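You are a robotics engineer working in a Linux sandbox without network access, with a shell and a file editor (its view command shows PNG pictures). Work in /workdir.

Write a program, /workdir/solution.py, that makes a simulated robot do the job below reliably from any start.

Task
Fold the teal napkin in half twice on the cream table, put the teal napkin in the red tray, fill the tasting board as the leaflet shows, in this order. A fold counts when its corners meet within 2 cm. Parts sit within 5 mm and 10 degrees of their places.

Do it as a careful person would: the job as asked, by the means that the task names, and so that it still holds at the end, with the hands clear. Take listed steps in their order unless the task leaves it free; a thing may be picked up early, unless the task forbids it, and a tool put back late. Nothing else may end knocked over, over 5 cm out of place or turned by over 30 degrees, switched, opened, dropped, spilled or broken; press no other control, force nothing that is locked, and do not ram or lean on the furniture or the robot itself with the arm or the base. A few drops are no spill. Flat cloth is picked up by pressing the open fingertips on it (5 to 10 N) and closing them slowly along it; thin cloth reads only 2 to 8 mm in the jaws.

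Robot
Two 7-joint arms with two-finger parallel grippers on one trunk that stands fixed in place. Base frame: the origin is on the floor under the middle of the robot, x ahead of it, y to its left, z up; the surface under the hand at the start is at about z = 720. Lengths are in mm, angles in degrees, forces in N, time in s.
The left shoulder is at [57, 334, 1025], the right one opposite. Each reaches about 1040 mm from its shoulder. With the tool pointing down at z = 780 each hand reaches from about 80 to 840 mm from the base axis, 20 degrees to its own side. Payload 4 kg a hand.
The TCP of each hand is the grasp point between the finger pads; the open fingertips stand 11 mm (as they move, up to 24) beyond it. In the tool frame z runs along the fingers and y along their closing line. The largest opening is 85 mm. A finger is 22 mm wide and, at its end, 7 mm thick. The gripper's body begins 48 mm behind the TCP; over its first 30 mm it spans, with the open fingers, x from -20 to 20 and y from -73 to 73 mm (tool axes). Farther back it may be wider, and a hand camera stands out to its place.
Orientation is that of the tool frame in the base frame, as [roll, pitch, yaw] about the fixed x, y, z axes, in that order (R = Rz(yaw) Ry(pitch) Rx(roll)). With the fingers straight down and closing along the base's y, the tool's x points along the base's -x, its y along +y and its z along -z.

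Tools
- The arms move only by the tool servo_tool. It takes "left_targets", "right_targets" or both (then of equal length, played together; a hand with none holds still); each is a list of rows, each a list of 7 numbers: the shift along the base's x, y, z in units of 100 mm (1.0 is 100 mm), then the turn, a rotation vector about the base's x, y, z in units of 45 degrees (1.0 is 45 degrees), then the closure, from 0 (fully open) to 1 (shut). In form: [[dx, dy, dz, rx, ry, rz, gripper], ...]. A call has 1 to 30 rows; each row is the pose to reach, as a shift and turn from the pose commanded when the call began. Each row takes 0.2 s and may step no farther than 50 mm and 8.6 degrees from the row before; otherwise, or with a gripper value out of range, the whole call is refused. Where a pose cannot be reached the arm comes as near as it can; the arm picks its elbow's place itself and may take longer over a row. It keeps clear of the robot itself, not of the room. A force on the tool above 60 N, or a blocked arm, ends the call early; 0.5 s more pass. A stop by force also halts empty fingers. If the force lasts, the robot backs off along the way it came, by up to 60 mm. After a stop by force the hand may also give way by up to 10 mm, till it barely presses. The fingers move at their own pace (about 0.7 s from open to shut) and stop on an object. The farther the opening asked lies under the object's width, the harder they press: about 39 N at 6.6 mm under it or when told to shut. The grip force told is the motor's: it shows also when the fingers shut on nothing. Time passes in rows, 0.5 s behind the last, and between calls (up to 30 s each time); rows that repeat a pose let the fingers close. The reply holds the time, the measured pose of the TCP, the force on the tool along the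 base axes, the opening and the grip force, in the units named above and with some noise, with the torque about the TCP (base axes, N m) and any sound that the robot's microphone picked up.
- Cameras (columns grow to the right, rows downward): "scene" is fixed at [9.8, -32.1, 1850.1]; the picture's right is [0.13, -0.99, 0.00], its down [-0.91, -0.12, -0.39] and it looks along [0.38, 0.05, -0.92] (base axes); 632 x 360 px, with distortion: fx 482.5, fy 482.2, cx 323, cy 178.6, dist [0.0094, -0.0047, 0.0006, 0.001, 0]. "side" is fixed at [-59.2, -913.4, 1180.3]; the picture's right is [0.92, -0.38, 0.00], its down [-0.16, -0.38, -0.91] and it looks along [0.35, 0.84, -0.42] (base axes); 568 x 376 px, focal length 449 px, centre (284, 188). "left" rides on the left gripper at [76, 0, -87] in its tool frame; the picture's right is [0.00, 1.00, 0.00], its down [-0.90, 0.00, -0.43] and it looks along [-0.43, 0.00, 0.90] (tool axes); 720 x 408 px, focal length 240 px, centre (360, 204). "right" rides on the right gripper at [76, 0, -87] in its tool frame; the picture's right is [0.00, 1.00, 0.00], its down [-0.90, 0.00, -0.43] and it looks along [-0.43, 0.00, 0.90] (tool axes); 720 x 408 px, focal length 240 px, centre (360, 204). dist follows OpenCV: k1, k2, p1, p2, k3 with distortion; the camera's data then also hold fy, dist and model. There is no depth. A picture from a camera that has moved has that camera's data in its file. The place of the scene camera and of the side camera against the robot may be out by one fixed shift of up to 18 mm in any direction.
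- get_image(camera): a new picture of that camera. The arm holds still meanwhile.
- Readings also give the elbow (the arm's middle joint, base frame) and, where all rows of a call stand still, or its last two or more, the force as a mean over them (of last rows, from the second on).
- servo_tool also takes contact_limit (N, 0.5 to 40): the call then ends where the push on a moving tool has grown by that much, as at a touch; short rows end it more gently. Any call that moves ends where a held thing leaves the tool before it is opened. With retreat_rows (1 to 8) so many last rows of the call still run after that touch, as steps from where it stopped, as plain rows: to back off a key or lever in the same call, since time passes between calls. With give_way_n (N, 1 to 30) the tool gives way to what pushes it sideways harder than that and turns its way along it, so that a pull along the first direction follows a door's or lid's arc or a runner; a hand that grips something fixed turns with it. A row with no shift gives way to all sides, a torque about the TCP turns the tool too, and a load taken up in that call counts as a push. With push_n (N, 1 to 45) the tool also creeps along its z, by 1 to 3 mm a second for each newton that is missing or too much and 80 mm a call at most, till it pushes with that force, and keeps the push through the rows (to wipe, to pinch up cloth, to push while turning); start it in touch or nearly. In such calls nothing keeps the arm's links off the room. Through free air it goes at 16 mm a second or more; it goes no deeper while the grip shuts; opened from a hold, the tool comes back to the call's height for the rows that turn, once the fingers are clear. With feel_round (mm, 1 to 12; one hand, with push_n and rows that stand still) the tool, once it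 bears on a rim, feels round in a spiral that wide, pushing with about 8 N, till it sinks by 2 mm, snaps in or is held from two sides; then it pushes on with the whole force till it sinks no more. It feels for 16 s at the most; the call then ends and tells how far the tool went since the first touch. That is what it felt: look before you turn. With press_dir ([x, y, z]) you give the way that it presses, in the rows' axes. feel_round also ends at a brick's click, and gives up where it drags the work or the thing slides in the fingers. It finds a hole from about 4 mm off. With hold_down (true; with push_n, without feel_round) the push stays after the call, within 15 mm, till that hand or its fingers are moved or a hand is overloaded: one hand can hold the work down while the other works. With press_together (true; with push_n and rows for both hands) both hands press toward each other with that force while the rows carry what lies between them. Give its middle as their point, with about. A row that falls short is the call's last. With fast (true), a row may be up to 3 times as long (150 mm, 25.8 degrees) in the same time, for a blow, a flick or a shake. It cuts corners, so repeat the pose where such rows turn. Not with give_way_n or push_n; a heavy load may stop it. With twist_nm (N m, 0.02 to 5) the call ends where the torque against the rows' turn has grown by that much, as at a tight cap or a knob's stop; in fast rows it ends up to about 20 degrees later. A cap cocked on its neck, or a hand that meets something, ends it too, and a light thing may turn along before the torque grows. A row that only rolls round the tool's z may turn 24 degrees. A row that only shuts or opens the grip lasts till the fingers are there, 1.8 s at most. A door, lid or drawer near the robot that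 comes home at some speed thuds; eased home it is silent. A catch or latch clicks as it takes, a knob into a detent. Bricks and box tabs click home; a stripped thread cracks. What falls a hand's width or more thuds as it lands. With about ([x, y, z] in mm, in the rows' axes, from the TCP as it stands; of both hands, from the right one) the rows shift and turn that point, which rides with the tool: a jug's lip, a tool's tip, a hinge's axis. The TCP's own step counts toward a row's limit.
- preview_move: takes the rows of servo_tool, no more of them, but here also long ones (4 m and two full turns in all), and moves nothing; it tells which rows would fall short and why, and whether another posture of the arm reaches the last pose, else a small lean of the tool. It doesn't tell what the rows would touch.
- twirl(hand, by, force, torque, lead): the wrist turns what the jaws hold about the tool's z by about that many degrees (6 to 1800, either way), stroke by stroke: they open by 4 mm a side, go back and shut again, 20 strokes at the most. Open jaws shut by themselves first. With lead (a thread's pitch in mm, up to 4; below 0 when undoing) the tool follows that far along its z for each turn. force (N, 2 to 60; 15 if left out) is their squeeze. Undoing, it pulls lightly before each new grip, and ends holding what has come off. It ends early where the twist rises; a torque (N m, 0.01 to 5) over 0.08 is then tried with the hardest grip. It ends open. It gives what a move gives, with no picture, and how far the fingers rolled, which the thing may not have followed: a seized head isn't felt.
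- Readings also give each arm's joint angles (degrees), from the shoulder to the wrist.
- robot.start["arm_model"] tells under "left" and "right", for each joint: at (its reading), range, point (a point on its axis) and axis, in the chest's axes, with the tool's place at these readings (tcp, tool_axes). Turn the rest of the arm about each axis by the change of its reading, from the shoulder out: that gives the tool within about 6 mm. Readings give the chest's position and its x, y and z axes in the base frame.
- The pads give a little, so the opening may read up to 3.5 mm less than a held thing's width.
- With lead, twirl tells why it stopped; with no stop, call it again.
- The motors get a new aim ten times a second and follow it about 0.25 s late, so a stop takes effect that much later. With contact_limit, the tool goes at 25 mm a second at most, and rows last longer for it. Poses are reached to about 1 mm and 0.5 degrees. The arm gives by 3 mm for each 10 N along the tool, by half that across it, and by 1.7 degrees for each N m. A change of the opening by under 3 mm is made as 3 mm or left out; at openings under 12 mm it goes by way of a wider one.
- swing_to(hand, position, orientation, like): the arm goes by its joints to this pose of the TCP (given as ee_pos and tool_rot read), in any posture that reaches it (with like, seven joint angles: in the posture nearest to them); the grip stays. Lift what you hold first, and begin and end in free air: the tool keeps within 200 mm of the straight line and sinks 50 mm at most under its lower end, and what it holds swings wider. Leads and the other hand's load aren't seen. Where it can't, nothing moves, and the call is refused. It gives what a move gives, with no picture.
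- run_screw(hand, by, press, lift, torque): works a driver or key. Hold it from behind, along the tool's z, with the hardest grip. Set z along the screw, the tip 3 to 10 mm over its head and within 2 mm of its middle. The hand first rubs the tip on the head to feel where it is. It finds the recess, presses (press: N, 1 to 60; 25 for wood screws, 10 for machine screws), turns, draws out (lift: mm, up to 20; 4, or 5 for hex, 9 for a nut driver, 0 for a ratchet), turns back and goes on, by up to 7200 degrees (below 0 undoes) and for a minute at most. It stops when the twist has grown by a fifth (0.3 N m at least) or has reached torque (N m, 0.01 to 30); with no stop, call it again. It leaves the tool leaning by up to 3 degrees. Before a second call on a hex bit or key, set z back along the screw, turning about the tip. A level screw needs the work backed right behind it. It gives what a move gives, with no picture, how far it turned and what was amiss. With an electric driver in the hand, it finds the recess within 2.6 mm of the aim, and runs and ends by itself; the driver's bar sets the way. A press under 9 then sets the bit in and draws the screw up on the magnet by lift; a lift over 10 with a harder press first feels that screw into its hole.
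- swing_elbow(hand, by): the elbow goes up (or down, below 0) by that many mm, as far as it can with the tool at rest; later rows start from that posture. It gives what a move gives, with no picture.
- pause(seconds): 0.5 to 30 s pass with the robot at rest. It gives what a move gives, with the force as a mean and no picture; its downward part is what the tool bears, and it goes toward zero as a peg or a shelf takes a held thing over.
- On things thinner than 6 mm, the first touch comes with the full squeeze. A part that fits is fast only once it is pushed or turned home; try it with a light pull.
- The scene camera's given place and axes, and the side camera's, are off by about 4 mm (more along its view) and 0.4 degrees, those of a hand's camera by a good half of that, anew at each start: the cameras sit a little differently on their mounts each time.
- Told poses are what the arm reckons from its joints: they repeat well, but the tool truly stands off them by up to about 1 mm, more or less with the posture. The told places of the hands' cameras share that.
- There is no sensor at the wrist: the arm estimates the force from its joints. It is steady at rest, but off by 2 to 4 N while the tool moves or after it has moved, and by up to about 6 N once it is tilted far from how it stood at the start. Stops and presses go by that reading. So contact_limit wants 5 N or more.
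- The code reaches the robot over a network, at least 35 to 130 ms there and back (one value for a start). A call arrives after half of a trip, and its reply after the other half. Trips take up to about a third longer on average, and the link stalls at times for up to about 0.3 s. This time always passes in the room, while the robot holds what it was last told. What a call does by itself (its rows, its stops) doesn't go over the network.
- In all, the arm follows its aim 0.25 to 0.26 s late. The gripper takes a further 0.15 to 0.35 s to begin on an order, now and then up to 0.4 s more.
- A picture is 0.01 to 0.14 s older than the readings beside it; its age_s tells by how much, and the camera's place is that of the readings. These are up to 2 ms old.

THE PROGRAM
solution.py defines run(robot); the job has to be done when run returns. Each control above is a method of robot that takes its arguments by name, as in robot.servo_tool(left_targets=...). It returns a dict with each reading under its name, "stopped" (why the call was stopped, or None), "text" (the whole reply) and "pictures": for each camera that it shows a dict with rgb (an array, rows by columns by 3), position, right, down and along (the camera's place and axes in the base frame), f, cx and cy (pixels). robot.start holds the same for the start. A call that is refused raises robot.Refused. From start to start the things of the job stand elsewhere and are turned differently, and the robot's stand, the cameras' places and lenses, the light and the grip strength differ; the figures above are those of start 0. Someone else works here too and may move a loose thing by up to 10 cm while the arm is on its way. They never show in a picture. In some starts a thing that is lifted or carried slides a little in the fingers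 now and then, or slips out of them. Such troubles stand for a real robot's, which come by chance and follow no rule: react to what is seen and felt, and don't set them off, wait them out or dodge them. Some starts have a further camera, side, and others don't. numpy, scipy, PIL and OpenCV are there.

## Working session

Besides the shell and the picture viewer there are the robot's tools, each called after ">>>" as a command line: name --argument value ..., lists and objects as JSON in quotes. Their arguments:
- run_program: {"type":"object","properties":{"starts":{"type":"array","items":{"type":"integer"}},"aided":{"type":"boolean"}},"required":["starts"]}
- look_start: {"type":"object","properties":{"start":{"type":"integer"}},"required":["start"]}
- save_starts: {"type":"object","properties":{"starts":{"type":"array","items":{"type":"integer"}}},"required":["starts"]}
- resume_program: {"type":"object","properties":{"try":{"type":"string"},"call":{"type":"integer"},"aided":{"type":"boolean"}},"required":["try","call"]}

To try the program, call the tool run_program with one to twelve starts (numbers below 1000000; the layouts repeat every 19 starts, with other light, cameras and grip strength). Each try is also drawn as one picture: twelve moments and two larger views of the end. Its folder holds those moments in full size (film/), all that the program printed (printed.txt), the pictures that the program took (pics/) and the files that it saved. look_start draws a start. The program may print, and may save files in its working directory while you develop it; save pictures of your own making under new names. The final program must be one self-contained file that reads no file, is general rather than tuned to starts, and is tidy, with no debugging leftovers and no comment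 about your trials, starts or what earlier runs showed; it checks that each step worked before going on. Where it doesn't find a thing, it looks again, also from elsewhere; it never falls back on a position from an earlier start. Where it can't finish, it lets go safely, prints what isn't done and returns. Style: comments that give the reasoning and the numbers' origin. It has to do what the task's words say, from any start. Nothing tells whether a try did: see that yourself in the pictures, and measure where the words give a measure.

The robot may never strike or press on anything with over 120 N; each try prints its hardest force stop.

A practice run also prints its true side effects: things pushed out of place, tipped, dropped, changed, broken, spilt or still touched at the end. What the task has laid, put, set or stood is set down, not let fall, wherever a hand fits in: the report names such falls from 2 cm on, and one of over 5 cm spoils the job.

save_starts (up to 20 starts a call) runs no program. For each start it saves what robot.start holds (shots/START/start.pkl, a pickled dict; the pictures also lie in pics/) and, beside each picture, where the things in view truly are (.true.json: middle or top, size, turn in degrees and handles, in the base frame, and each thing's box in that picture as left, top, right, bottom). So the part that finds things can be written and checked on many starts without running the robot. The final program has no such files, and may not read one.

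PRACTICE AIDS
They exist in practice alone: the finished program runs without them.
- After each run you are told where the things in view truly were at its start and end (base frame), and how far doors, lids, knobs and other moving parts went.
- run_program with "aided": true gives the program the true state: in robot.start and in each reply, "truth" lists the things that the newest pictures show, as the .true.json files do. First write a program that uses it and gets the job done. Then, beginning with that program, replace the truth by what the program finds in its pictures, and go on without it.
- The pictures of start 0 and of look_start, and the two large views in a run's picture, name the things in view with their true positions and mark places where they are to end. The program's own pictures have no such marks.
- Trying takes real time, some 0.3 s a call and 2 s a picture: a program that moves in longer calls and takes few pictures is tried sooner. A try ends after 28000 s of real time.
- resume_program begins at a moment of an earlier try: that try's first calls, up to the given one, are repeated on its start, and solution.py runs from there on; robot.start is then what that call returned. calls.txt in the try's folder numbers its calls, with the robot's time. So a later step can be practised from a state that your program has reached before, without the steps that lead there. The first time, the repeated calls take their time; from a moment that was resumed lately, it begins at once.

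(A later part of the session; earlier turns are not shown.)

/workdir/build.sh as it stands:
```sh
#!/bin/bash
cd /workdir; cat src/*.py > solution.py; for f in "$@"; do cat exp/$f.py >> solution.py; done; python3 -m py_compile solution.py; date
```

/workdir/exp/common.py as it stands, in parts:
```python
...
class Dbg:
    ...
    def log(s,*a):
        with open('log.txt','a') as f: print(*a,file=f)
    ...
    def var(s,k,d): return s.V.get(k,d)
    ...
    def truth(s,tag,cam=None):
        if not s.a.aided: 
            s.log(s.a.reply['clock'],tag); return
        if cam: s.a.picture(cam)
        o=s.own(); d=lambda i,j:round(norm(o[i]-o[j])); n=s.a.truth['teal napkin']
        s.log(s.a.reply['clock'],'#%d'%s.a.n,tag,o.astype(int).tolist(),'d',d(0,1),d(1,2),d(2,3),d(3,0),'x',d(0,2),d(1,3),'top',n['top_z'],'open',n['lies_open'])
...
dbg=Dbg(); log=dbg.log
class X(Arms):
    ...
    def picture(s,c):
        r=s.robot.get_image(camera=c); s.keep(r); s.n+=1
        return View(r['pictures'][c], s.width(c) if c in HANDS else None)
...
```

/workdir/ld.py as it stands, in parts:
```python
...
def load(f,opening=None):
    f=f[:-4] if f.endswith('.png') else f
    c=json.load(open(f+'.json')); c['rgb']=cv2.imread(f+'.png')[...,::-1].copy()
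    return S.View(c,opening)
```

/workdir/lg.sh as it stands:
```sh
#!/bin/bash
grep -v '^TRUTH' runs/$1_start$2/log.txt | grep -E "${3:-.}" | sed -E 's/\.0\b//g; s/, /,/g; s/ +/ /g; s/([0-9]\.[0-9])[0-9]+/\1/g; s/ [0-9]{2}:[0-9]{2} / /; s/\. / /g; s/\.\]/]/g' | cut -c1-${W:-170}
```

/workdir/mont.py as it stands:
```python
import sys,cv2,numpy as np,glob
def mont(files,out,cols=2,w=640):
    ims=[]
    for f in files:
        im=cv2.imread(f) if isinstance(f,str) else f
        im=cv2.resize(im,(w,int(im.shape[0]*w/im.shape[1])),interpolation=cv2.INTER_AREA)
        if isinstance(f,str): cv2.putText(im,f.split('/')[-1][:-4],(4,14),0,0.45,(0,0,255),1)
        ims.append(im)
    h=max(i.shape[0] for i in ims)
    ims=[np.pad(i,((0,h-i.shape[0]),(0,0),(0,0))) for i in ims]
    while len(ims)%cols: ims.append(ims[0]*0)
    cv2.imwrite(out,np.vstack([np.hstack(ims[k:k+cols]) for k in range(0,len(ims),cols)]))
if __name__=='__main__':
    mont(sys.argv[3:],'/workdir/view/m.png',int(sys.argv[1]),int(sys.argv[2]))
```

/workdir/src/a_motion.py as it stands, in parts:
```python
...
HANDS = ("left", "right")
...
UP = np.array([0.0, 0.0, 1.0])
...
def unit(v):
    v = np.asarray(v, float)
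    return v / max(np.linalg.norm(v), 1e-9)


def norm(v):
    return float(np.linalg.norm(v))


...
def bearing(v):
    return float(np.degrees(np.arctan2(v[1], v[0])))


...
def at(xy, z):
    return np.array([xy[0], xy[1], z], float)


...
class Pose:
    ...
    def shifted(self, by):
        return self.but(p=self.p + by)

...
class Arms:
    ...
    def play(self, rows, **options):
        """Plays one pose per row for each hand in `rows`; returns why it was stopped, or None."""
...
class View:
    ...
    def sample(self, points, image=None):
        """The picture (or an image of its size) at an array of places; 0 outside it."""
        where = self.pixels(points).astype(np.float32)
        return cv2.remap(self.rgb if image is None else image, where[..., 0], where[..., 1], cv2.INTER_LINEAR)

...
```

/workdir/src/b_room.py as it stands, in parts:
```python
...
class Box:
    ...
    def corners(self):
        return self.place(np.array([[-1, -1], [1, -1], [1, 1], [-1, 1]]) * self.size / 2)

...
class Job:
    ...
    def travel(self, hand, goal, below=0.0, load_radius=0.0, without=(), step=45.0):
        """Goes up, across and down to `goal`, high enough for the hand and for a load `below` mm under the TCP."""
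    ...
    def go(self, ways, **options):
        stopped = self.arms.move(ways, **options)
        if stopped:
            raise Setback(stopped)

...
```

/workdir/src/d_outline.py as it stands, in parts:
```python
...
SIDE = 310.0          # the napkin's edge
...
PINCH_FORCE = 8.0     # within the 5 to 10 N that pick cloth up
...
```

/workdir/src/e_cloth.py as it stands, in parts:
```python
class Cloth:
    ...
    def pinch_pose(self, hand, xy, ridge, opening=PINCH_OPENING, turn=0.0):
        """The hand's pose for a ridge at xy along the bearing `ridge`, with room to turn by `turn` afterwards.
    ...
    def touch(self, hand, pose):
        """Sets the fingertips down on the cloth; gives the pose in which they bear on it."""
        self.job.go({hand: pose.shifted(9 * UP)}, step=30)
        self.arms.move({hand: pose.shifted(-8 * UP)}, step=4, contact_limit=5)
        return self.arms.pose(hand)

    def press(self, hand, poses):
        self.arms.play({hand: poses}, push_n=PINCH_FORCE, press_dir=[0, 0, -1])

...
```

```bash
cd /workdir && cat > ed.py <<'E'
def sub(f,a,b,n=1):
    s=open(f).read(); assert a in s,(f,a); open(f,'w').write(s.replace(a,b) if n==0 else s.replace(a,b,n))
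def between(f,start,end,new):
    s=open(f).read(); i=s.index(start); j=s.index(end,i) if end else len(s); open(f,'w').write(s[:i]+new+s[j:])
E
python3 - <<'E'
from ed import *
between('src/f_napkin.py','        right, left = min((corners[0::2]',"            self.job.go({hand: self.arms.pose(hand).shifted(50 * UP) for hand in HANDS}, step=20)",'''        (holder, near), (puller, far) = min([("right", corners[0].p), ("left", corners[2].p)], [("left", corners[3].p), ("right", corners[1].p)],
                                            key=lambda pair: norm(pair[0][1] - pair[1][1]))
        way, short = unit(far - near), np.sqrt(2) * SIDE - norm(far - near)
        if short > 8:
            for hand, place in ((holder, near + 45 * way), (puller, far - 45 * way)):
                pose = self.pinch_pose(hand, place, bearing(way), 30.0)
                self.job.travel(hand, pose.shifted(30 * UP))
                now = self.touch(hand, pose)
                if hand == holder:
                    self.arms.play({hand: [now] * 2}, push_n=PINCH_FORCE, press_dir=[0, 0, -1], hold_down=True)
            pull = at((short + dbg.var('pull', 20)) * way, 0)
            self.press(puller, [now.shifted(pull * part) for part in (0, 0.25, 0.5, 0.75, 1, 1, 1)])
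            dbg.truth('pulled', 'scene')  #D
            self.press(puller, [now.shifted(pull * part) for part in (0.8, 0.6, 0.5)])
''')
E
./build.sh common e9; python3 m1.py $(seq 0 18) 2>&1 | grep -vE 'ROOM right -12|ROOM left -[34]|HANDS ([89]|1)|spot' | tr '\n' ' '
```

```text
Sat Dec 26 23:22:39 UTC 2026
start 0 start 1 start 2 start 3 start 4 start 5 start 6 start 7 start 8 start 9 start 10 start 11 start 12 start 13     YAW right 167      YAW right 167 tray_aside start 14 start 15 start 16 start 17 start 18 
```

>>> run_program --starts '[0,21,3,24,6,26,8,29,12,33,16,37]' --aided true

```text
start 0: the program ran to its end; ended at 435 s after 182 calls; force stops 0; side effects: none; picture: runs/027_start0/film.png
truly, at the start (base frame, mm): teal napkin middle [493.0, -136.0, 740.0], its own corners [[496.0, -26.0, 721.0], [550.0, -143.0, 739.0], [552.0, -195.0, 721.0], [437.0, -163.0, 721.0]], 21% lying open; cream table top [505.0, -100.0, 720.0], turned -90.0 degrees; red tray top [384.0, -403.0, 724.0], turned -84.0 degrees; vanilla taster middle [428.0, 224.0, 750.0], turned 161.0 degrees; wafer roll middle [557.0, 356.0, 762.0], turned -95.0 degrees; gelato spoon middle [547.0, 237.0, 771.0], turned -95.0 degrees; strawberry taster middle [460.0, 82.0, 750.0], turned -44.0 degrees; wafer roll middle [554.0, 317.0, 762.0], turned -95.0 degrees; gelato spoon middle [543.0, 197.0, 771.0], turned -95.0 degrees; chocolate taster middle [466.0, 393.0, 750.0], turned 99.0 degrees; wafer roll middle [550.0, 277.0, 762.0], turned -95.0 degrees; gelato spoon middle [540.0, 157.0, 771.0], turned -95.0 degrees; table number middle [536.0, 117.0, 771.0], turned -95.0 degrees; garnish rack middle [547.0, 237.0, 734.0], turned -95.0 degrees; tasting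 leaflet middle [699.0, 310.0, 853.0], turned -90.0 degrees; tasting board middle [330.0, 225.0, 730.0], turned -90.0 degrees
truly, at the end (base frame, mm): teal napkin middle [473.0, -150.0, 725.0], its own corners [[388.0, -223.0, 732.0], [386.0, -211.0, 721.0], [393.0, -208.0, 721.0], [402.0, -211.0, 721.0]], 27% lying open; cream table top [505.0, -100.0, 720.0], turned -90.0 degrees; red tray top [383.0, -484.0, 724.0], turned -84.0 degrees; vanilla taster middle [428.0, 224.0, 750.0], turned 161.0 degrees; wafer roll middle [557.0, 356.0, 762.0], turned -95.0 degrees; gelato spoon middle [547.0, 237.0, 771.0], turned -95.0 degrees; strawberry taster middle [460.0, 82.0, 750.0], turned -44.0 degrees; wafer roll middle [554.0, 317.0, 762.0], turned -95.0 degrees; gelato spoon middle [543.0, 197.0, 771.0], turned -95.0 degrees; chocolate taster middle [466.0, 393.0, 750.0], turned 99.0 degrees; wafer roll middle [550.0, 277.0, 762.0], turned -95.0 degrees; gelato spoon middle [540.0, 157.0, 771.0], turned -95.0 degrees; table number middle [536.0, 117.0, 771.0], turned -95.0 degrees; tasting board middle [330.0, 225.0, 730.0], turned -90.0 degrees; red tray middle [383.0, -484.0, 730.0], turned -84.0 degrees; garnish rack middle [547.0, 237.0, 734.0], turned -95.0 degrees

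start 21: the program ran to its end; ended at 266 s after 96 calls; force stops 0; side effects: none; picture: runs/027_start21/film.png
truly, at the start (base frame, mm): teal napkin middle [542.0, -59.0, 744.0], its own corners [[565.0, 52.0, 721.0], [595.0, -68.0, 721.0], [599.0, -140.0, 721.0], [452.0, -46.0, 721.0]], 22% lying open; cream table top [655.0, -50.0, 720.0], turned -90.0 degrees; red tray top [677.0, -361.0, 724.0], turned -80.0 degrees; vanilla taster middle [579.0, 274.0, 750.0], turned -81.0 degrees; wafer roll middle [697.0, 405.0, 762.0], turned -91.0 degrees; gelato spoon middle [695.0, 285.0, 771.0], turned -91.0 degrees; strawberry taster middle [594.0, 84.0, 750.0], turned -123.0 degrees; wafer roll middle [697.0, 365.0, 762.0], turned -91.0 degrees; gelato spoon middle [694.0, 245.0, 771.0], turned -91.0 degrees; chocolate taster middle [579.0, 384.0, 750.0], turned -68.0 degrees; wafer roll middle [696.0, 325.0, 762.0], turned -91.0 degrees; gelato spoon middle [693.0, 205.0, 771.0], turned -91.0 degrees; table number middle [693.0, 165.0, 771.0], turned -91.0 degrees; tasting board middle [480.0, 275.0, 730.0], turned -90.0 degrees; garnish rack middle [695.0, 285.0, 734.0], turned -91.0 degrees; tasting leaflet middle [843.0, 370.0, 853.0], turned -91.0 degrees
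truly, at the end (base frame, mm): teal napkin middle [530.0, -236.0, 731.0], its own corners [[509.0, -55.0, 735.0], [566.0, -210.0, 725.0], [504.0, -441.0, 728.0], [487.0, -145.0, 748.0]], 33% lying open; cream table top [655.0, -50.0, 720.0], turned -90.0 degrees; red tray top [689.0, -382.0, 724.0], turned -80.0 degrees; vanilla taster middle [579.0, 274.0, 750.0], turned -81.0 degrees; wafer roll middle [697.0, 405.0, 762.0], turned -91.0 degrees; gelato spoon middle [695.0, 285.0, 771.0], turned -91.0 degrees; strawberry taster middle [530.0, 460.0, 750.0], turned -123.0 degrees; wafer roll middle [697.0, 365.0, 762.0], turned -91.0 degrees; gelato spoon middle [694.0, 245.0, 771.0], turned -91.0 degrees; chocolate taster middle [579.0, 384.0, 750.0], turned -68.0 degrees; wafer roll middle [696.0, 325.0, 762.0], turned -91.0 degrees; gelato spoon middle [693.0, 205.0, 771.0], turned -91.0 degrees; table number middle [693.0, 165.0, 771.0], turned -91.0 degrees; tasting board middle [480.0, 275.0, 730.0], turned -90.0 degrees

start 3: the program ran to its end; ended at 219 s after 84 calls; force stops 0; side effects: none; picture: runs/027_start3/film.png
truly, at the start (base frame, mm): teal napkin middle [469.0, -175.0, 739.0], its own corners [[497.0, -67.0, 723.0], [520.0, -173.0, 721.0], [522.0, -272.0, 721.0], [367.0, -143.0, 721.0]], 25% lying open; cream table top [505.0, -100.0, 720.0], turned -90.0 degrees; red tray top [440.0, -415.0, 724.0], turned -104.0 degrees; vanilla taster middle [439.0, 100.0, 750.0], turned -82.0 degrees; wafer roll middle [549.0, 326.0, 762.0], turned -88.0 degrees; gelato spoon middle [553.0, 206.0, 771.0], turned -88.0 degrees; strawberry taster middle [582.0, -15.0, 750.0], turned -145.0 degrees; wafer roll middle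 [551.0, 286.0, 762.0], turned -88.0 degrees; gelato spoon middle [554.0, 166.0, 771.0], turned -88.0 degrees; chocolate taster middle [407.0, 409.0, 750.0], turned -86.0 degrees; wafer roll middle [552.0, 246.0, 762.0], turned -88.0 degrees; gelato spoon middle [556.0, 126.0, 771.0], turned -88.0 degrees; table number middle [557.0, 86.0, 771.0], turned -88.0 degrees; tasting leaflet middle [699.0, 294.0, 853.0], turned -91.0 degrees; garnish rack middle [553.0, 206.0, 734.0], turned -88.0 degrees; tasting board middle [330.0, 225.0, 730.0], turned -90.0 degrees
truly, at the end (base frame, mm): teal napkin middle [483.0, -315.0, 736.0], its own corners [[510.0, -158.0, 738.0], [443.0, -230.0, 734.0], [422.0, -509.0, 730.0], [398.0, -271.0, 725.0]], 29% lying open; cream table top [505.0, -100.0, 720.0], turned -90.0 degrees; red tray top [441.0, -485.0, 724.0], turned -104.0 degrees; vanilla taster middle [439.0, 100.0, 750.0], turned -82.0 degrees; wafer roll middle [549.0, 326.0, 762.0], turned -88.0 degrees; gelato spoon middle [553.0, 206.0, 771.0], turned -88.0 degrees; strawberry taster middle [461.0, 190.0, 750.0], turned 169.0 degrees; wafer roll middle [551.0, 286.0, 762.0], turned -88.0 degrees; gelato spoon middle [554.0, 166.0, 771.0], turned -88.0 degrees; chocolate taster middle [407.0, 409.0, 750.0], turned -86.0 degrees; wafer roll middle [552.0, 246.0, 762.0], turned -88.0 degrees; gelato spoon middle [556.0, 126.0, 771.0], turned -88.0 degrees; table number middle [557.0, 86.0, 771.0], turned -88.0 degrees; tasting board middle [330.0, 225.0, 730.0], turned -90.0 degrees; garnish rack middle [553.0, 206.0, 734.0], turned -88.0 degrees; tasting leaflet middle [699.0, 294.0, 853.0], turned -91.0 degrees

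start 24: the program ran to its end; ended at 333 s after 143 calls; force stops 0; side effects: none; picture: runs/027_start24/film.png
truly, at the start (base frame, mm): teal napkin middle [542.0, -125.0, 739.0], its own corners [[556.0, -10.0, 721.0], [589.0, -93.0, 721.0], [606.0, -191.0, 728.0], [436.0, -125.0, 723.0]], 23% lying open; cream table top [555.0, -50.0, 720.0], turned -90.0 degrees; red tray top [421.0, -356.0, 724.0], turned -77.0 degrees; vanilla taster middle [495.0, 397.0, 750.0], turned 45.0 degrees; wafer roll middle [604.0, 402.0, 762.0], turned -94.0 degrees; gelato spoon middle [595.0, 282.0, 771.0], turned -94.0 degrees; strawberry taster middle [423.0, 85.0, 750.0], turned -46.0 degrees; wafer roll middle [601.0, 362.0, 762.0], turned -94.0 degrees; gelato spoon middle [593.0, 242.0, 771.0], turned -94.0 degrees; chocolate taster middle [507.0, 251.0, 750.0], turned -51.0 degrees; wafer roll middle [598.0, 322.0, 762.0], turned -94.0 degrees; gelato spoon middle [590.0, 202.0, 771.0], turned -94.0 degrees; table number middle [587.0, 162.0, 771.0], turned -94.0 degrees; tasting leaflet middle [749.0, 360.0, 853.0], turned -90.0 degrees; garnish rack middle [595.0, 282.0, 734.0], turned -94.0 degrees; tasting board middle [380.0, 275.0, 730.0], turned -90.0 degrees
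truly, at the end (base frame, mm): teal napkin middle [467.0, -75.0, 725.0], its own corners [[389.0, -137.0, 721.0], [397.0, -136.0, 721.0], [396.0, -157.0, 721.0], [380.0, -134.0, 721.0]], 26% lying open; cream table top [555.0, -50.0, 720.0], turned -90.0 degrees; red tray top [421.0, -417.0, 724.0], turned -77.0 degrees; vanilla taster middle [495.0, 397.0, 750.0], turned 45.0 degrees; wafer roll middle [604.0, 402.0, 762.0], turned -94.0 degrees; gelato spoon middle [595.0, 282.0, 771.0], turned -94.0 degrees; strawberry taster middle [421.0, 460.0, 750.0], turned -43.0 degrees; wafer roll middle [601.0, 362.0, 762.0], turned -94.0 degrees; gelato spoon middle [593.0, 242.0, 771.0], turned -94.0 degrees; chocolate taster middle [507.0, 251.0, 750.0], turned -51.0 degrees; wafer roll middle [598.0, 322.0, 762.0], turned -94.0 degrees; gelato spoon middle [590.0, 202.0, 771.0], turned -94.0 degrees; table number middle [587.0, 162.0, 771.0], turned -94.0 degrees; tasting board middle [380.0, 275.0, 730.0], turned -90.0 degrees; red tray middle [421.0, -417.0, 730.0], turned -77.0 degrees; garnish rack middle [595.0, 282.0, 734.0], turned -94.0 degrees

start 6: the program ran to its end; ended at 222 s after 97 calls; force stops 0; side effects: none; picture: runs/027_start6/film.png
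truly, at the start (base frame, mm): teal napkin middle [512.0, -33.0, 739.0], its own corners [[510.0, 83.0, 721.0], [570.0, -5.0, 721.0], [580.0, -88.0, 737.0], [467.0, -85.0, 721.0]], 23% lying open; cream table top [555.0, 0.0, 720.0], turned -90.0 degrees; red tray top [622.0, -353.0, 724.0], turned -94.0 degrees; vanilla taster middle [476.0, 358.0, 750.0], turned 22.0 degrees; wafer roll middle [582.0, 487.0, 762.0], turned -84.0 degrees; gelato spoon middle [595.0, 368.0, 771.0], turned -84.0 degrees; strawberry taster middle [643.0, 97.0, 750.0], turned -72.0 degrees; wafer roll middle [586.0, 447.0, 762.0], turned -84.0 degrees; gelato spoon middle [599.0, 328.0, 771.0], turned -84.0 degrees; chocolate taster middle [529.0, 142.0, 750.0], turned -161.0 degrees; wafer roll middle [590.0, 408.0, 762.0], turned -84.0 degrees; gelato spoon middle [603.0, 288.0, 771.0], turned -84.0 degrees; table number middle [608.0, 248.0, 771.0], turned -84.0 degrees; garnish rack middle [595.0, 368.0, 734.0], turned -84.0 degrees; tasting board middle [380.0, 325.0, 730.0], turned -90.0 degrees; tasting leaflet middle [748.0, 409.0, 853.0], turned -90.0 degrees
truly, at the end (base frame, mm): teal napkin middle [476.0, -45.0, 723.0], its own corners [[351.0, -226.0, 721.0], [584.0, -90.0, 721.0], [618.0, 115.0, 725.0], [311.0, 83.0, 729.0]], 86% lying open; cream table top [555.0, 0.0, 720.0], turned -90.0 degrees; red tray top [622.0, -353.0, 724.0], turned -94.0 degrees; vanilla taster middle [476.0, 358.0, 750.0], turned 22.0 degrees; wafer roll middle [582.0, 487.0, 762.0], turned -84.0 degrees; gelato spoon middle [595.0, 368.0, 771.0], turned -84.0 degrees; strawberry taster middle [490.0, 449.0, 750.0], turned 15.0 degrees; wafer roll middle [586.0, 447.0, 762.0], turned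 -84.0 degrees; gelato spoon middle [599.0, 328.0, 771.0], turned -84.0 degrees; chocolate taster middle [603.0, 160.0, 750.0], turned -174.0 degrees; wafer roll middle [590.0, 408.0, 762.0], turned -84.0 degrees; gelato spoon middle [603.0, 288.0, 771.0], turned -84.0 degrees; table number middle [608.0, 248.0, 771.0], turned -84.0 degrees; tasting board middle [380.0, 325.0, 730.0], turned -90.0 degrees; garnish rack middle [595.0, 368.0, 734.0], turned -84.0 degrees

start 26: the program ran to its end; ended at 248 s after 93 calls; force stops 0; side effects: none; picture: runs/027_start26/film.png
truly, at the start (base frame, mm): teal napkin middle [458.0, -115.0, 739.0], its own corners [[509.0, -18.0, 721.0], [508.0, -132.0, 721.0], [484.0, -206.0, 722.0], [391.0, -106.0, 721.0]], 20% lying open; cream table top [555.0, -50.0, 720.0], turned -90.0 degrees; red tray top [553.0, -381.0, 724.0], turned -125.0 degrees; vanilla taster middle [553.0, 89.0, 750.0], turned -26.0 degrees; wafer roll middle [587.0, 403.0, 762.0], turned -92.0 degrees; gelato spoon middle [583.0, 283.0, 771.0], turned -92.0 degrees; strawberry taster middle [484.0, 229.0, 750.0], turned 124.0 degrees; wafer roll middle [586.0, 363.0, 762.0], turned -92.0 degrees; gelato spoon middle [582.0, 243.0, 771.0], turned -92.0 degrees; chocolate taster middle [479.0, 314.0, 750.0], turned 39.0 degrees; wafer roll middle [584.0, 323.0, 762.0], turned -92.0 degrees; gelato spoon middle [580.0, 203.0, 771.0], turned -92.0 degrees; table number middle [579.0, 163.0, 771.0], turned -92.0 degrees; garnish rack middle [583.0, 283.0, 734.0], turned -92.0 degrees; tasting leaflet middle [729.0, 333.0, 853.0], turned -89.0 degrees; tasting board middle [380.0, 275.0, 730.0], turned -90.0 degrees
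truly, at the end (base frame, mm): teal napkin middle [457.0, -241.0, 731.0], its own corners [[398.0, -34.0, 726.0], [481.0, -250.0, 720.0], [429.0, -454.0, 737.0], [433.0, -237.0, 720.0]], 36% lying open; cream table top [555.0, -50.0, 720.0], turned -90.0 degrees; red tray top [554.0, -441.0, 724.0], turned -125.0 degrees; vanilla taster middle [498.0, 401.0, 750.0], turned -151.0 degrees; wafer roll middle [587.0, 403.0, 762.0], turned -92.0 degrees; gelato spoon middle [583.0, 283.0, 771.0], turned -92.0 degrees; strawberry taster middle [484.0, 229.0, 750.0], turned 124.0 degrees; wafer roll middle [586.0, 363.0, 762.0], turned -92.0 degrees; gelato spoon middle [582.0, 243.0, 771.0], turned -92.0 degrees; chocolate taster middle [479.0, 314.0, 750.0], turned 39.0 degrees; wafer roll middle [584.0, 323.0, 762.0], turned -92.0 degrees; gelato spoon middle [580.0, 203.0, 771.0], turned -92.0 degrees; table number middle [579.0, 163.0, 771.0], turned -92.0 degrees; tasting board middle [380.0, 275.0, 730.0], turned -90.0 degrees; garnish rack middle [583.0, 283.0, 734.0], turned -92.0 degrees

start 8: the program ran to its end; ended at 217 s after 81 calls; force stops 0; side effects: none; picture: runs/027_start8/film.png
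truly, at the start (base frame, mm): teal napkin middle [394.0, -148.0, 742.0], its own corners [[457.0, -63.0, 721.0], [450.0, -171.0, 724.0], [417.0, -238.0, 721.0], [328.0, -117.0, 721.0]], 23% lying open; cream table top [505.0, -100.0, 720.0], turned -90.0 degrees; red tray top [481.0, -381.0, 724.0], turned -81.0 degrees; vanilla taster middle [403.0, 419.0, 750.0], turned -80.0 degrees; wafer roll middle [536.0, 368.0, 762.0], turned -92.0 degrees; gelato spoon middle [533.0, 248.0, 771.0], turned -92.0 degrees; strawberry taster middle [500.0, 51.0, 750.0], turned -150.0 degrees; wafer roll middle [535.0, 328.0, 762.0], turned -92.0 degrees; gelato spoon middle [531.0, 208.0, 771.0], turned -92.0 degrees; chocolate taster middle [425.0, 99.0, 750.0], turned 90.0 degrees; wafer roll middle [534.0, 288.0, 762.0], turned -92.0 degrees; gelato spoon middle [530.0, 168.0, 771.0], turned -92.0 degrees; table number middle [529.0, 128.0, 771.0], turned -92.0 degrees; garnish rack middle [533.0, 248.0, 734.0], turned -92.0 degrees; tasting leaflet middle [683.0, 290.0, 853.0], turned -89.0 degrees; tasting board middle [330.0, 225.0, 730.0], turned -90.0 degrees
truly, at the end (base frame, mm): teal napkin middle [466.0, -344.0, 732.0], its own corners [[398.0, -160.0, 730.0], [493.0, -257.0, 725.0], [427.0, -550.0, 740.0], [486.0, -320.0, 720.0]], 33% lying open; cream table top [505.0, -100.0, 720.0], turned -90.0 degrees; red tray top [482.0, -520.0, 724.0], turned -81.0 degrees; vanilla taster middle [403.0, 419.0, 750.0], turned -80.0 degrees; wafer roll middle [536.0, 368.0, 762.0], turned -92.0 degrees; gelato spoon middle [533.0, 248.0, 771.0], turned -92.0 degrees; strawberry taster middle [500.0, 51.0, 750.0], turned -150.0 degrees; wafer roll middle [535.0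, 328.0, 762.0], turned -92.0 degrees; gelato spoon middle [531.0, 208.0, 771.0], turned -92.0 degrees; chocolate taster middle [425.0, 99.0, 750.0], turned 90.0 degrees; wafer roll middle [534.0, 288.0, 762.0], turned -92.0 degrees; gelato spoon middle [530.0, 168.0, 771.0], turned -92.0 degrees; table number middle [529.0, 128.0, 771.0], turned -92.0 degrees; tasting board middle [330.0, 225.0, 730.0], turned -90.0 degrees; garnish rack middle [533.0, 248.0, 734.0], turned -92.0 degrees; tasting leaflet middle [683.0, 290.0, 853.0], turned -89.0 degrees

start 29: the program ran to its end; ended at 231 s after 92 calls; force stops 0; side effects: none; picture: runs/027_start29/film.png
truly, at the start (base frame, mm): teal napkin middle [588.0, -138.0, 740.0], its own corners [[598.0, -18.0, 721.0], [652.0, -113.0, 721.0], [630.0, -250.0, 741.0], [494.0, -143.0, 721.0]], 24% lying open; cream table top [655.0, -50.0, 720.0], turned -90.0 degrees; red tray top [741.0, -284.0, 724.0], turned -93.0 degrees; vanilla taster middle [618.0, 370.0, 750.0], turned -86.0 degrees; wafer roll middle [659.0, 298.0, 762.0], turned -85.0 degrees; gelato spoon middle [669.0, 179.0, 771.0], turned -85.0 degrees; strawberry taster middle [494.0, 73.0, 750.0], turned -112.0 degrees; wafer roll middle [662.0, 259.0, 762.0], turned -85.0 degrees; gelato spoon middle [672.0, 139.0, 771.0], turned -85.0 degrees; chocolate taster middle [573.0, 85.0, 750.0], turned 101.0 degrees; wafer roll middle [666.0, 219.0, 762.0], turned -85.0 degrees; gelato spoon middle [676.0, 99.0, 771.0], turned -85.0 degrees; table number middle [679.0, 59.0, 771.0], turned -85.0 degrees; tasting board middle [480.0, 275.0, 730.0], turned -90.0 degrees; garnish rack middle [669.0, 179.0, 734.0], turned -85.0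 degrees; tasting leaflet middle [834.0, 370.0, 853.0], turned -90.0 degrees
truly, at the end (base frame, mm): teal napkin middle [503.0, -225.0, 735.0], its own corners [[541.0, -139.0, 759.0], [491.0, -297.0, 725.0], [418.0, -122.0, 724.0], [552.0, -237.0, 721.0]], 27% lying open; cream table top [655.0, -50.0, 720.0], turned -90.0 degrees; red tray top [822.0, -486.0, 724.0], turned -93.0 degrees; vanilla taster middle [618.0, 370.0, 750.0], turned -86.0 degrees; wafer roll middle [659.0, 298.0, 762.0], turned -85.0 degrees; gelato spoon middle [669.0, 179.0, 771.0], turned -85.0 degrees; strawberry taster middle [494.0, 73.0, 750.0], turned -112.0 degrees; wafer roll middle [662.0, 259.0, 762.0], turned -85.0 degrees; gelato spoon middle [672.0, 139.0, 771.0], turned -85.0 degrees; chocolate taster middle [573.0, 85.0, 750.0], turned 101.0 degrees; wafer roll middle [666.0, 219.0, 762.0], turned -85.0 degrees; gelato spoon middle [676.0, 99.0, 771.0], turned -85.0 degrees; table number middle [679.0, 59.0, 771.0], turned -85.0 degrees; tasting board middle [480.0, 275.0, 730.0], turned -90.0 degrees

start 12: the program ran to its end; ended at 287 s after 129 calls; force stops 0; side effects: none; picture: runs/027_start12/film.png
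truly, at the start (base frame, mm): teal napkin middle [441.0, 6.0, 739.0], its own corners [[462.0, 109.0, 721.0], [499.0, 0.0, 721.0], [499.0, -73.0, 721.0], [361.0, -4.0, 721.0]], 22% lying open; cream table top [505.0, 0.0, 720.0], turned -90.0 degrees; red tray top [534.0, -298.0, 724.0], turned -87.0 degrees; vanilla taster middle [425.0, 345.0, 750.0], turned -78.0 degrees; wafer roll middle [534.0, 416.0, 762.0], turned -85.0 degrees; gelato spoon middle [544.0, 296.0, 771.0], turned -85.0 degrees; strawberry taster middle [442.0, 241.0, 750.0], turned 10.0 degrees; wafer roll middle [538.0, 376.0, 762.0], turned -85.0 degrees; gelato spoon middle [547.0, 256.0, 771.0], turned -85.0 degrees; chocolate taster middle [433.0, 520.0, 750.0], turned -49.0 degrees; wafer roll middle [541.0, 336.0, 762.0], turned -85.0 degrees; gelato spoon middle [550.0, 216.0, 771.0], turned -85.0 degrees; table number middle [553.0, 176.0, 771.0], turned -85.0 degrees; tasting leaflet middle [694.0, 423.0, 853.0], turned -90.0 degrees; garnish rack middle [544.0, 296.0, 734.0], turned -85.0 degrees; tasting board middle [330.0, 325.0, 730.0], turned -90.0 degrees
truly, at the end (base frame, mm): teal napkin middle [468.0, -34.0, 728.0], its own corners [[378.0, -55.0, 724.0], [413.0, -120.0, 721.0], [386.0, -102.0, 721.0], [397.0, -34.0, 721.0]], 30% lying open; cream table top [505.0, 0.0, 720.0], turned -90.0 degrees; red tray top [535.0, -378.0, 724.0], turned -87.0 degrees; vanilla taster middle [425.0, 345.0, 750.0], turned -78.0 degrees; wafer roll middle [534.0, 416.0, 762.0], turned -85.0 degrees; gelato spoon middle [544.0, 296.0, 771.0], turned -85.0 degrees; strawberry taster middle [442.0, 241.0, 750.0], turned 10.0 degrees; wafer roll middle [538.0, 376.0, 762.0], turned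 -85.0 degrees; gelato spoon middle [547.0, 256.0, 771.0], turned -85.0 degrees; chocolate taster middle [433.0, 520.0, 750.0], turned -49.0 degrees; wafer roll middle [541.0, 336.0, 762.0], turned -85.0 degrees; gelato spoon middle [550.0, 216.0, 771.0], turned -85.0 degrees; table number middle [553.0, 176.0, 771.0], turned -85.0 degrees; tasting board middle [330.0, 325.0, 730.0], turned -90.0 degrees; garnish rack middle [544.0, 296.0, 734.0], turned -85.0 degrees; red tray middle [535.0, -378.0, 730.0], turned -87.0 degrees

start 33: the program ran to its end; ended at 275 s after 106 calls; force stops 0; side effects: none; picture: runs/027_start33/film.png
truly, at the start (base frame, mm): teal napkin middle [423.0, -102.0, 739.0], its own corners [[463.0, -1.0, 722.0], [467.0, -107.0, 721.0], [434.0, -214.0, 721.0], [340.0, -65.0, 721.0]], 23% lying open; cream table top [505.0, -100.0, 720.0], turned -90.0 degrees; red tray top [466.0, -476.0, 724.0], turned -106.0 degrees; vanilla taster middle [471.0, 372.0, 750.0], turned -89.0 degrees; wafer roll middle [551.0, 352.0, 762.0], turned -92.0 degrees; gelato spoon middle [547.0, 232.0, 771.0], turned -92.0 degrees; strawberry taster middle [467.0, 101.0, 750.0], turned -32.0 degrees; wafer roll middle [550.0, 312.0, 762.0], turned -92.0 degrees; gelato spoon middle [546.0, 192.0, 771.0], turned -92.0 degrees; chocolate taster middle [441.0, 265.0, 750.0], turned 2.0 degrees; wafer roll middle [548.0, 272.0, 762.0], turned -92.0 degrees; gelato spoon middle [545.0, 152.0, 771.0], turned -92.0 degrees; table number middle [544.0, 112.0, 771.0], turned -92.0 degrees; tasting leaflet middle [694.0, 302.0, 853.0], turned -90.0 degrees; garnish rack middle [547.0, 232.0, 734.0], turned -92.0 degrees; tasting board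 middle [330.0, 225.0, 730.0], turned -90.0 degrees
truly, at the end (base frame, mm): teal napkin middle [464.0, -129.0, 723.0], its own corners [[611.0, -283.0, 725.0], [322.0, -266.0, 746.0], [315.0, 36.0, 721.0], [603.0, -18.0, 730.0]], 91% lying open; cream table top [505.0, -100.0, 720.0], turned -90.0 degrees; red tray top [466.0, -476.0, 724.0], turned -106.0 degrees; vanilla taster middle [471.0, 372.0, 750.0], turned -89.0 degrees; wafer roll middle [551.0, 352.0, 762.0], turned -92.0 degrees; gelato spoon middle [547.0, 232.0, 771.0], turned -92.0 degrees; strawberry taster middle [467.0, 101.0, 750.0], turned -32.0 degrees; wafer roll middle [550.0, 312.0, 762.0], turned -92.0 degrees; gelato spoon middle [546.0, 192.0, 771.0], turned -92.0 degrees; chocolate taster middle [441.0, 265.0, 750.0], turned 2.0 degrees; wafer roll middle [548.0, 272.0, 762.0], turned -92.0 degrees; gelato spoon middle [545.0, 152.0, 771.0], turned -92.0 degrees; table number middle [544.0, 112.0, 771.0], turned -92.0 degrees; tasting board middle [330.0, 225.0, 730.0], turned -90.0 degrees; garnish rack middle [547.0, 232.0, 734.0], turned -92.0 degrees; tasting leaflet middle [694.0, 302.0, 853.0], turned -90.0 degrees

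start 16: the program ran to its end; ended at 288 s after 127 calls; force stops 0; side effects: none; picture: runs/027_start16/film.png
truly, at the start (base frame, mm): teal napkin middle [537.0, -74.0, 740.0], its own corners [[588.0, 44.0, 721.0], [589.0, -83.0, 721.0], [589.0, -176.0, 721.0], [446.0, -34.0, 726.0]], 25% lying open; cream table top [605.0, -100.0, 720.0], turned -90.0 degrees; red tray top [628.0, -392.0, 724.0], turned -68.0 degrees; vanilla taster middle [529.0, 180.0, 750.0], turned -154.0 degrees; wafer roll middle [645.0, 320.0, 762.0], turned -92.0 degrees; gelato spoon middle [640.0, 200.0, 771.0], turned -92.0 degrees; strawberry taster middle [468.0, 424.0, 750.0], turned -81.0 degrees; wafer roll middle [643.0, 280.0, 762.0], turned -92.0 degrees; gelato spoon middle [639.0, 160.0, 771.0], turned -92.0 degrees; chocolate taster middle [554.0, 290.0, 750.0], turned 44.0 degrees; wafer roll middle [642.0, 240.0, 762.0], turned -92.0 degrees; gelato spoon middle [637.0, 120.0, 771.0], turned -92.0 degrees; table number middle [636.0, 80.0, 771.0], turned -92.0 degrees; tasting board middle [430.0, 225.0, 730.0], turned -90.0 degrees; garnish rack middle [640.0, 200.0, 734.0], turned -92.0 degrees; tasting leaflet middle [793.0, 311.0, 853.0], turned -92.0 degrees
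truly, at the end (base frame, mm): teal napkin middle [490.0, -142.0, 724.0], its own corners [[411.0, -210.0, 721.0], [425.0, -219.0, 722.0], [412.0, -190.0, 736.0], [422.0, -216.0, 722.0]], 27% lying open; cream table top [605.0, -100.0, 720.0], turned -90.0 degrees; red tray top [669.0, -462.0, 724.0], turned -68.0 degrees; vanilla taster middle [529.0, 180.0, 750.0], turned -154.0 degrees; wafer roll middle [645.0, 320.0, 762.0], turned -92.0 degrees; gelato spoon middle [640.0, 200.0, 771.0], turned -92.0 degrees; strawberry taster middle [468.0, 424.0, 750.0], turned -81.0 degrees; wafer roll middle [643.0, 280.0, 762.0], turned -92.0 degrees; gelato spoon middle [639.0, 160.0, 771.0], turned -92.0 degrees; chocolate taster middle [554.0, 290.0, 750.0], turned 44.0 degrees; wafer roll middle [642.0, 240.0, 762.0], turned -92.0 degrees; gelato spoon middle [637.0, 120.0, 771.0], turned -92.0 degrees; table number middle [636.0, 80.0, 771.0], turned -92.0 degrees; tasting board middle [430.0, 225.0, 730.0], turned -90.0 degrees; red tray middle [669.0, -462.0, 730.0], turned -68.0 degrees

start 37: the program ran to its end; ended at 230 s after 86 calls; force stops 0; side effects: none; picture: runs/027_start37/film.png
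truly, at the start (base frame, mm): teal napkin middle [452.0, -35.0, 738.0], its own corners [[484.0, 67.0, 721.0], [494.0, -45.0, 721.0], [479.0, -130.0, 721.0], [398.0, -30.0, 721.0]], 23% lying open; cream table top [555.0, -50.0, 720.0], turned -90.0 degrees; red tray top [596.0, -350.0, 724.0], turned -66.0 degrees; vanilla taster middle [418.0, 81.0, 750.0], turned 39.0 degrees; wafer roll middle [587.0, 377.0, 762.0], turned -90.0 degrees; gelato spoon middle [586.0, 257.0, 771.0], turned -90.0 degrees; strawberry taster middle [518.0, 446.0, 750.0], turned 93.0 degrees; wafer roll middle [586.0, 337.0, 762.0], turned -90.0 degrees; gelato spoon middle [585.0, 217.0, 771.0], turned -90.0 degrees; chocolate taster middle [504.0, 366.0, 750.0], turned 1.0 degrees; wafer roll middle [586.0, 297.0, 762.0], turned -90.0 degrees; gelato spoon middle [585.0, 177.0, 771.0], turned -90.0 degrees; table number middle [585.0, 137.0, 771.0], turned -90.0 degrees; tasting leaflet middle [744.0, 374.0, 853.0], turned -90.0 degrees; garnish rack middle [586.0, 257.0, 734.0], turned -90.0 degrees; tasting board middle [380.0, 275.0, 730.0], turned -90.0 degrees
truly, at the end (base frame, mm): teal napkin middle [442.0, -358.0, 734.0], its own corners [[432.0, -413.0, 722.0], [457.0, -455.0, 728.0], [453.0, -226.0, 725.0], [451.0, -339.0, 744.0]], 29% lying open; cream table top [555.0, -50.0, 720.0], turned -90.0 degrees; red tray top [657.0, -459.0, 724.0], turned -66.0 degrees; vanilla taster middle [418.0, 81.0, 750.0], turned 39.0 degrees; wafer roll middle [587.0, 377.0, 762.0], turned -90.0 degrees; gelato spoon middle [586.0, 257.0, 771.0], turned -90.0 degrees; strawberry taster middle [518.0, 446.0, 750.0], turned 93.0 degrees; wafer roll middle [586.0, 337.0, 762.0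], turned -90.0 degrees; gelato spoon middle [585.0, 217.0, 771.0], turned -90.0 degrees; chocolate taster middle [504.0, 366.0, 750.0], turned 1.0 degrees; wafer roll middle [586.0, 297.0, 762.0], turned -90.0 degrees; gelato spoon middle [585.0, 177.0, 771.0], turned -90.0 degrees; table number middle [585.0, 137.0, 771.0], turned -90.0 degrees; tasting board middle [380.0, 275.0, 730.0], turned -90.0 degrees; garnish rack middle [586.0, 257.0, 734.0], turned -90.0 degrees
```

```bash
cd /workdir; for s in 0 21 3 24 6 26 8 29 12 33 16 37; do echo "=== $s"; W=135 ./lg.sh 027 $s 'fan|tent|FLAT|SETB|GIVE|hem|STOP|TEXT|w 0|w 1 '; done
```

```text
=== 0
57.4 #25 fan [[440,-522,784],[436,-301,721],[433,-129,725],[485,-262,721]] d 230 172 143 271 x 397 63 top 787 open 0.3
 hem 0 [103 89] span 329
92.7 #38 tent [[270,-401,782],[445,-212,721],[289,15,722],[411,-144,722]] d 265 275 200 299 x 421 76 top 786 open 0.5
SETBACK no second corner shows
151.3 #60 fan [[381,-101,721],[412,-261,721],[440,-511,789],[484,-261,723]] d 163 261 262 190 x 420 72 top 789 open 0.3
173.3 #67 fan [[336,-115,721],[454,-250,731],[447,-509,790],[450,-275,721]] d 180 266 244 196 x 415 27 top 790 open 0.5
 hem 1 [ 38 208] span 302
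204.4 #80 tent [[377,-27,722],[500,-235,738],[273,-366,787],[401,-116,722]] d 242 267 288 92 x 361 156 top 787 open 0.5
 pinch left [ 469.4 -231.8 742.9] 159 [ 0 -0] op 46 w 0 31.7
FLAT 264.2 41:36
=== 21
85.3 #34 fan [[515,-432,782],[465,-200,721],[510,-3,724],[531,-177,721]] d 245 202 175 263 x 433 70 top 787 open 0.3
107.7 #41 fan [[530,-423,782],[470,-219,721],[457,-7,724],[508,-178,721]] d 221 212 178 253 x 426 56 top 787 open 0.4
 hem 0 [89 93] span 337
141.8 #54 tent [[393,-320,759],[541,-120,721],[419,100,723],[544,-61,725]] d 252 252 204 302 x 422 59 top 764 open 0.5
SETBACK no second corner shows
199.2 #74 fan [[501,-9,726],[550,-140,721],[516,-427,790],[542,-173,721]] d 140 297 264 169 x 423 34 top 790 open 0.4
221.2 #81 fan [[519,-17,721],[512,-139,736],[525,-421,790],[558,-199,721]] d 123 287 235 186 x 410 77 top 790 open 0.3
245.4 #89 fan [[509,-55,735],[566,-210,725],[503,-422,789],[487,-145,748]] d 165 230 280 94 x 371 105 top 789 open 0.3
SETBACK no hem lies open
GIVEUP Limit()
=== 3
73.4 #34 fan [[439,-506,798],[488,-279,721],[298,-100,722],[533,-249,721]] d 245 261 278 284 x 436 54 top 798 open 0.4
95.6 #41 fan [[451,-501,797],[459,-235,721],[351,-181,723],[471,-242,726]] d 277 121 135 269 x 343 15 top 797 open 0.3
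SETBACK no hem lies open
152.9 #62 fan [[545,-97,722],[451,-297,721],[440,-509,787],[353,-305,721]] d 221 222 231 283 x 430 98 top 793 open 0.3
174.9 #69 fan [[461,-106,730],[428,-306,721],[454,-502,788],[339,-341,723]] d 203 209 208 265 x 400 96 top 794 open 0.3
199.4 #77 fan [[510,-158,738],[443,-230,734],[427,-501,788],[398,-271,725]] d 98 277 240 160 x 356 62 top 794 open 0.2
SETBACK no hem lies open
GIVEUP Limit()
=== 24
90.2 #35 fan [[440,-436,782],[390,-185,721],[441,-58,721],[444,-220,721]] d 263 137 162 224 x 383 64 top 786 open 0.3
 hem 0 [73 93] span 347
120.1 #48 tent [[293,-337,781],[228,-60,720],[308,62,721],[509,-161,726]] d 291 146 300 284 x 404 299 top 785 open 0.6
FLAT 170 32:59
=== 6
84 #34 fan [[440,-381,787],[477,-168,721],[423,43,723],[448,-111,721]] d 226 218 156 278 x 429 64 top 787 open 0.3
 hem 0 [108 59] span 325
112.9 #47 tent [[296,-257,764],[526,-91,721],[324,145,721],[421,-6,721]] d 287 311 179 284 x 405 135 top 764 open 0.5
GIVEUP Limit()
=== 26
87 #36 fan [[439,-448,787],[381,-246,721],[474,-26,721],[456,-190,721]] d 220 239 165 267 x 429 94 top 794 open 0.4
 hem 0 [134 93] span 311
116.6 #49 tent [[294,-309,764],[444,-58,721],[349,96,721],[481,-147,721]] d 296 181 277 251 x 411 96 top 769 open 0.5
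SETBACK no second corner shows
180.6 #71 fan [[456,-94,742],[479,-207,722],[440,-449,785],[454,-247,721]] d 117 253 212 154 x 358 47 top 785 open 0.2
202.8 #78 fan [[437,-68,729],[439,-150,751],[456,-439,786],[489,-178,723]] d 85 292 271 122 x 376 64 top 786 open 0.3
227.4 #86 fan [[397,-35,726],[481,-250,720],[425,-438,785],[433,-237,720]] d 231 207 211 205 x 408 50 top 785 open 0.3
SETBACK no hem lies open
GIVEUP Limit()
=== 8
54.3 #24 fan [[439,-556,781],[463,-318,721],[436,-166,725],[518,-287,729]] d 247 154 146 285 x 394 64 top 787 open 0.4
 hem 0 [99 94] span 331
91.9 #37 tent [[268,-437,755],[441,-259,721],[317,-19,724],[385,-182,731]] d 251 270 177 282 x 422 96 top 762 open 0.5
SETBACK no second corner shows
150.2 #59 fan [[403,-158,729],[431,-292,723],[441,-553,784],[496,-346,721]] d 137 268 223 210 x 401 85 top 784 open 0.3
172.3 #66 fan [[410,-187,730],[399,-280,721],[456,-544,784],[454,-257,724]] d 94 277 293 83 x 364 60 top 784 open 0.3
196.7 #74 fan [[398,-160,730],[492,-256,725],[425,-543,786],[486,-319,720]] d 134 301 241 182 x 388 63 top 786 open 0.3
SETBACK no hem lies open
GIVEUP Limit()
=== 29
54.9 #24 fan [[515,-541,784],[435,-270,721],[511,-139,722],[525,-296,721]] d 289 151 158 253 x 407 94 top 789 open 0.3
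77.1 #31 fan [[530,-533,784],[457,-315,723],[466,-141,722],[557,-312,721]] d 238 174 194 231 x 402 100 top 789 open 0.3
 hem 1 [ 79 113] span 323
106.1 #44 tent [[393,-415,761],[535,-178,721],[469,-65,733],[491,-155,732]] d 279 131 93 279 x 359 51 top 766 open 0.3
SETBACK no second corner shows
164.7 #66 fan [[482,-225,721],[442,-270,723],[602,-462,721],[486,-419,733]] d 60 250 124 194 x 266 156 top 790 open 0.3
SETBACK no hem lies open
211.3 #85 fan [[515,-541,790],[477,-317,725],[487,-145,723],[549,-310,721]] d 236 172 176 243 x 403 72 top 805 open 0.3
SETBACK no hand can get at the napkin there
GIVEUP Limit()
=== 12
63 #24 fan [[440,-422,790],[404,-186,721],[420,13,721],[456,-170,721]] d 249 200 187 262 x 441 54 top 791 open 0.5
 hem 0 [118 163] span 320
91.6 #37 tent [[272,-292,767],[373,-58,721],[325,104,721],[483,-114,734]] d 259 169 270 278 x 402 124 top 767 open 0.4
FLAT 140.1 31:06
=== 33
39.4 #16 fan [[440,-507,779],[372,-221,741],[515,-173,725],[458,-268,724]] d 296 152 111 246 x 347 99 top 786 open 0.3
SETBACK no hem lies open
96.8 #36 fan [[427,-155,721],[423,-262,721],[511,-488,725],[448,-367,738]] d 107 243 137 214 x 343 109 top 786 open 0.3
SETBACK no hem lies open
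147.5 #56 fan [[430,-518,792],[360,-241,722],[470,-122,721],[407,-282,721]] d 294 162 172 248 x 404 62 top 796 open 0.3
169 #63 fan [[463,-511,792],[377,-284,721],[436,-139,724],[406,-305,722]] d 253 157 169 225 x 379 36 top 796 open 0.2
192.8 #71 fan [[408,-490,790],[463,-220,734],[489,-109,721],[421,-282,724]] d 281 115 186 219 x 396 76 top 796 open 0.3
 hem 0 [84 94] span 325
222.2 #84 tent [[258,-389,769],[259,-104,745],[296,29,721],[473,-223,734]] d 286 140 308 274 x 422 245 top 772 open 0.5
GIVEUP Limit()
=== 16
56.6 #24 fan [[465,-514,791],[447,-322,721],[477,-93,721],[456,-271,722]] d 205 231 179 253 x 427 52 top 791 open 0.4
 hem 0 [123 108] span 317
92 #37 tent [[343,-381,767],[500,-139,721],[392,18,721],[582,-226,723]] d 292 191 309 288 x 405 120 top 767 open 0.5
FLAT 143.5 31:38
=== 37
61.5 #24 fan [[440,-517,789],[432,-269,721],[451,-104,721],[463,-258,721]] d 257 166 154 269 x 419 33 top 789 open 0.3
83.5 #31 fan [[452,-512,789],[377,-315,721],[442,-104,722],[430,-238,721]] d 221 221 135 283 x 414 93 top 789 open 0.3
107.6 #39 fan [[429,-510,789],[429,-234,727],[502,-159,721],[473,-294,721]] d 283 105 138 231 x 365 75 top 789 open 0.2
SETBACK no hem lies open
160.2 #59 fan [[447,-236,721],[395,-282,746],[446,-537,792],[428,-343,732]] d 74 264 204 109 x 309 71 top 792 open 0.2
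SETBACK no hem lies open
212.2 #79 fan [[432,-414,723],[459,-455,734],[453,-226,725],[450,-339,744]] d 50 229 115 80 x 189 117 top 788 open 0.2
SETBACK no hem lies open
GIVEUP Limit()
```

```bash
cd /workdir && cat > tv.py <<'E'
"""top views of logged cloth pictures: tv.py RUN TAG[,TAG] starts..."""
import sys,re,glob,json,cv2,numpy as np,ld,mont,solution as S
run,tags=sys.argv[1],sys.argv[2].split(','); ims=[]; first='-1' in sys.argv; px=1.6
for s in [x for x in sys.argv[3:] if x!='-1']:
    d=f'runs/{run}_start{s}'; calls=[l.split() for l in open(d+'/calls.txt')]
    pics=[f for f in sorted(glob.glob(d+'/pics/*.png'),key=lambda f:int(f.split('/')[-1].split('_')[0])) if '/000_' not in f]
    gi=[int(c[0]) for c in calls if c[-1]=='get_image']; off=len(gi)-len(pics)
    for l in open(d+'/log.txt'):
        m=re.match(r'([\d.]+) #(\d+) (\w+) (\[\[.*?\]\])',l)
        if not m or m[3] not in tags: continue
        t=float(m[1]); cand=[i for i,c in enumerate([c for c in calls if c[-1]=='get_image']) if float(c[1])<t+0.8]
        f=pics[cand[-1]-off]; v=ld.load(f); o=np.array(json.loads(m[4]),float); c=(o[:,:2].max(0)+o[:,:2].min(0))/2
        W,H=300,230; g=np.stack(np.meshgrid(c[1]+(W/2-np.arange(W))*px,c[0]+(H/2-np.arange(H))*px),-1)[...,::-1]
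        im=v.sample(np.dstack([g,np.full((H,W),722.)]))[...,::-1].copy(); im=np.clip(im*1.25,0,255).astype(np.uint8)
        for i,p in enumerate(o):
            q=(int(W/2-(p[1]-c[1])/px),int(H/2-(p[0]-c[0])/px)); cv2.circle(im,q,2,(0,0,255),-1); cv2.putText(im,str(i),(q[0]+4,q[1]),0,0.4,(0,0,255),1)
        cv2.putText(im,f'{s} {m[3]} #{m[2]}',(3,12),0,0.45,(0,0,0),1); ims.append(im)
        if first: break
mont.mont(ims,'view/m.png',5,300)
E
python3 tv.py 027 tent 0 21 3 24 6 26 8 29 12 33 16 37; cp view/m.png view/m1.png; python3 tv.py 027 fan 0 21 3 24 6 26 8 29 12 33 16 37 -1;  python3 mont.py 1 1500 view/m1.png view/m.png
```

```text
(no output)
```

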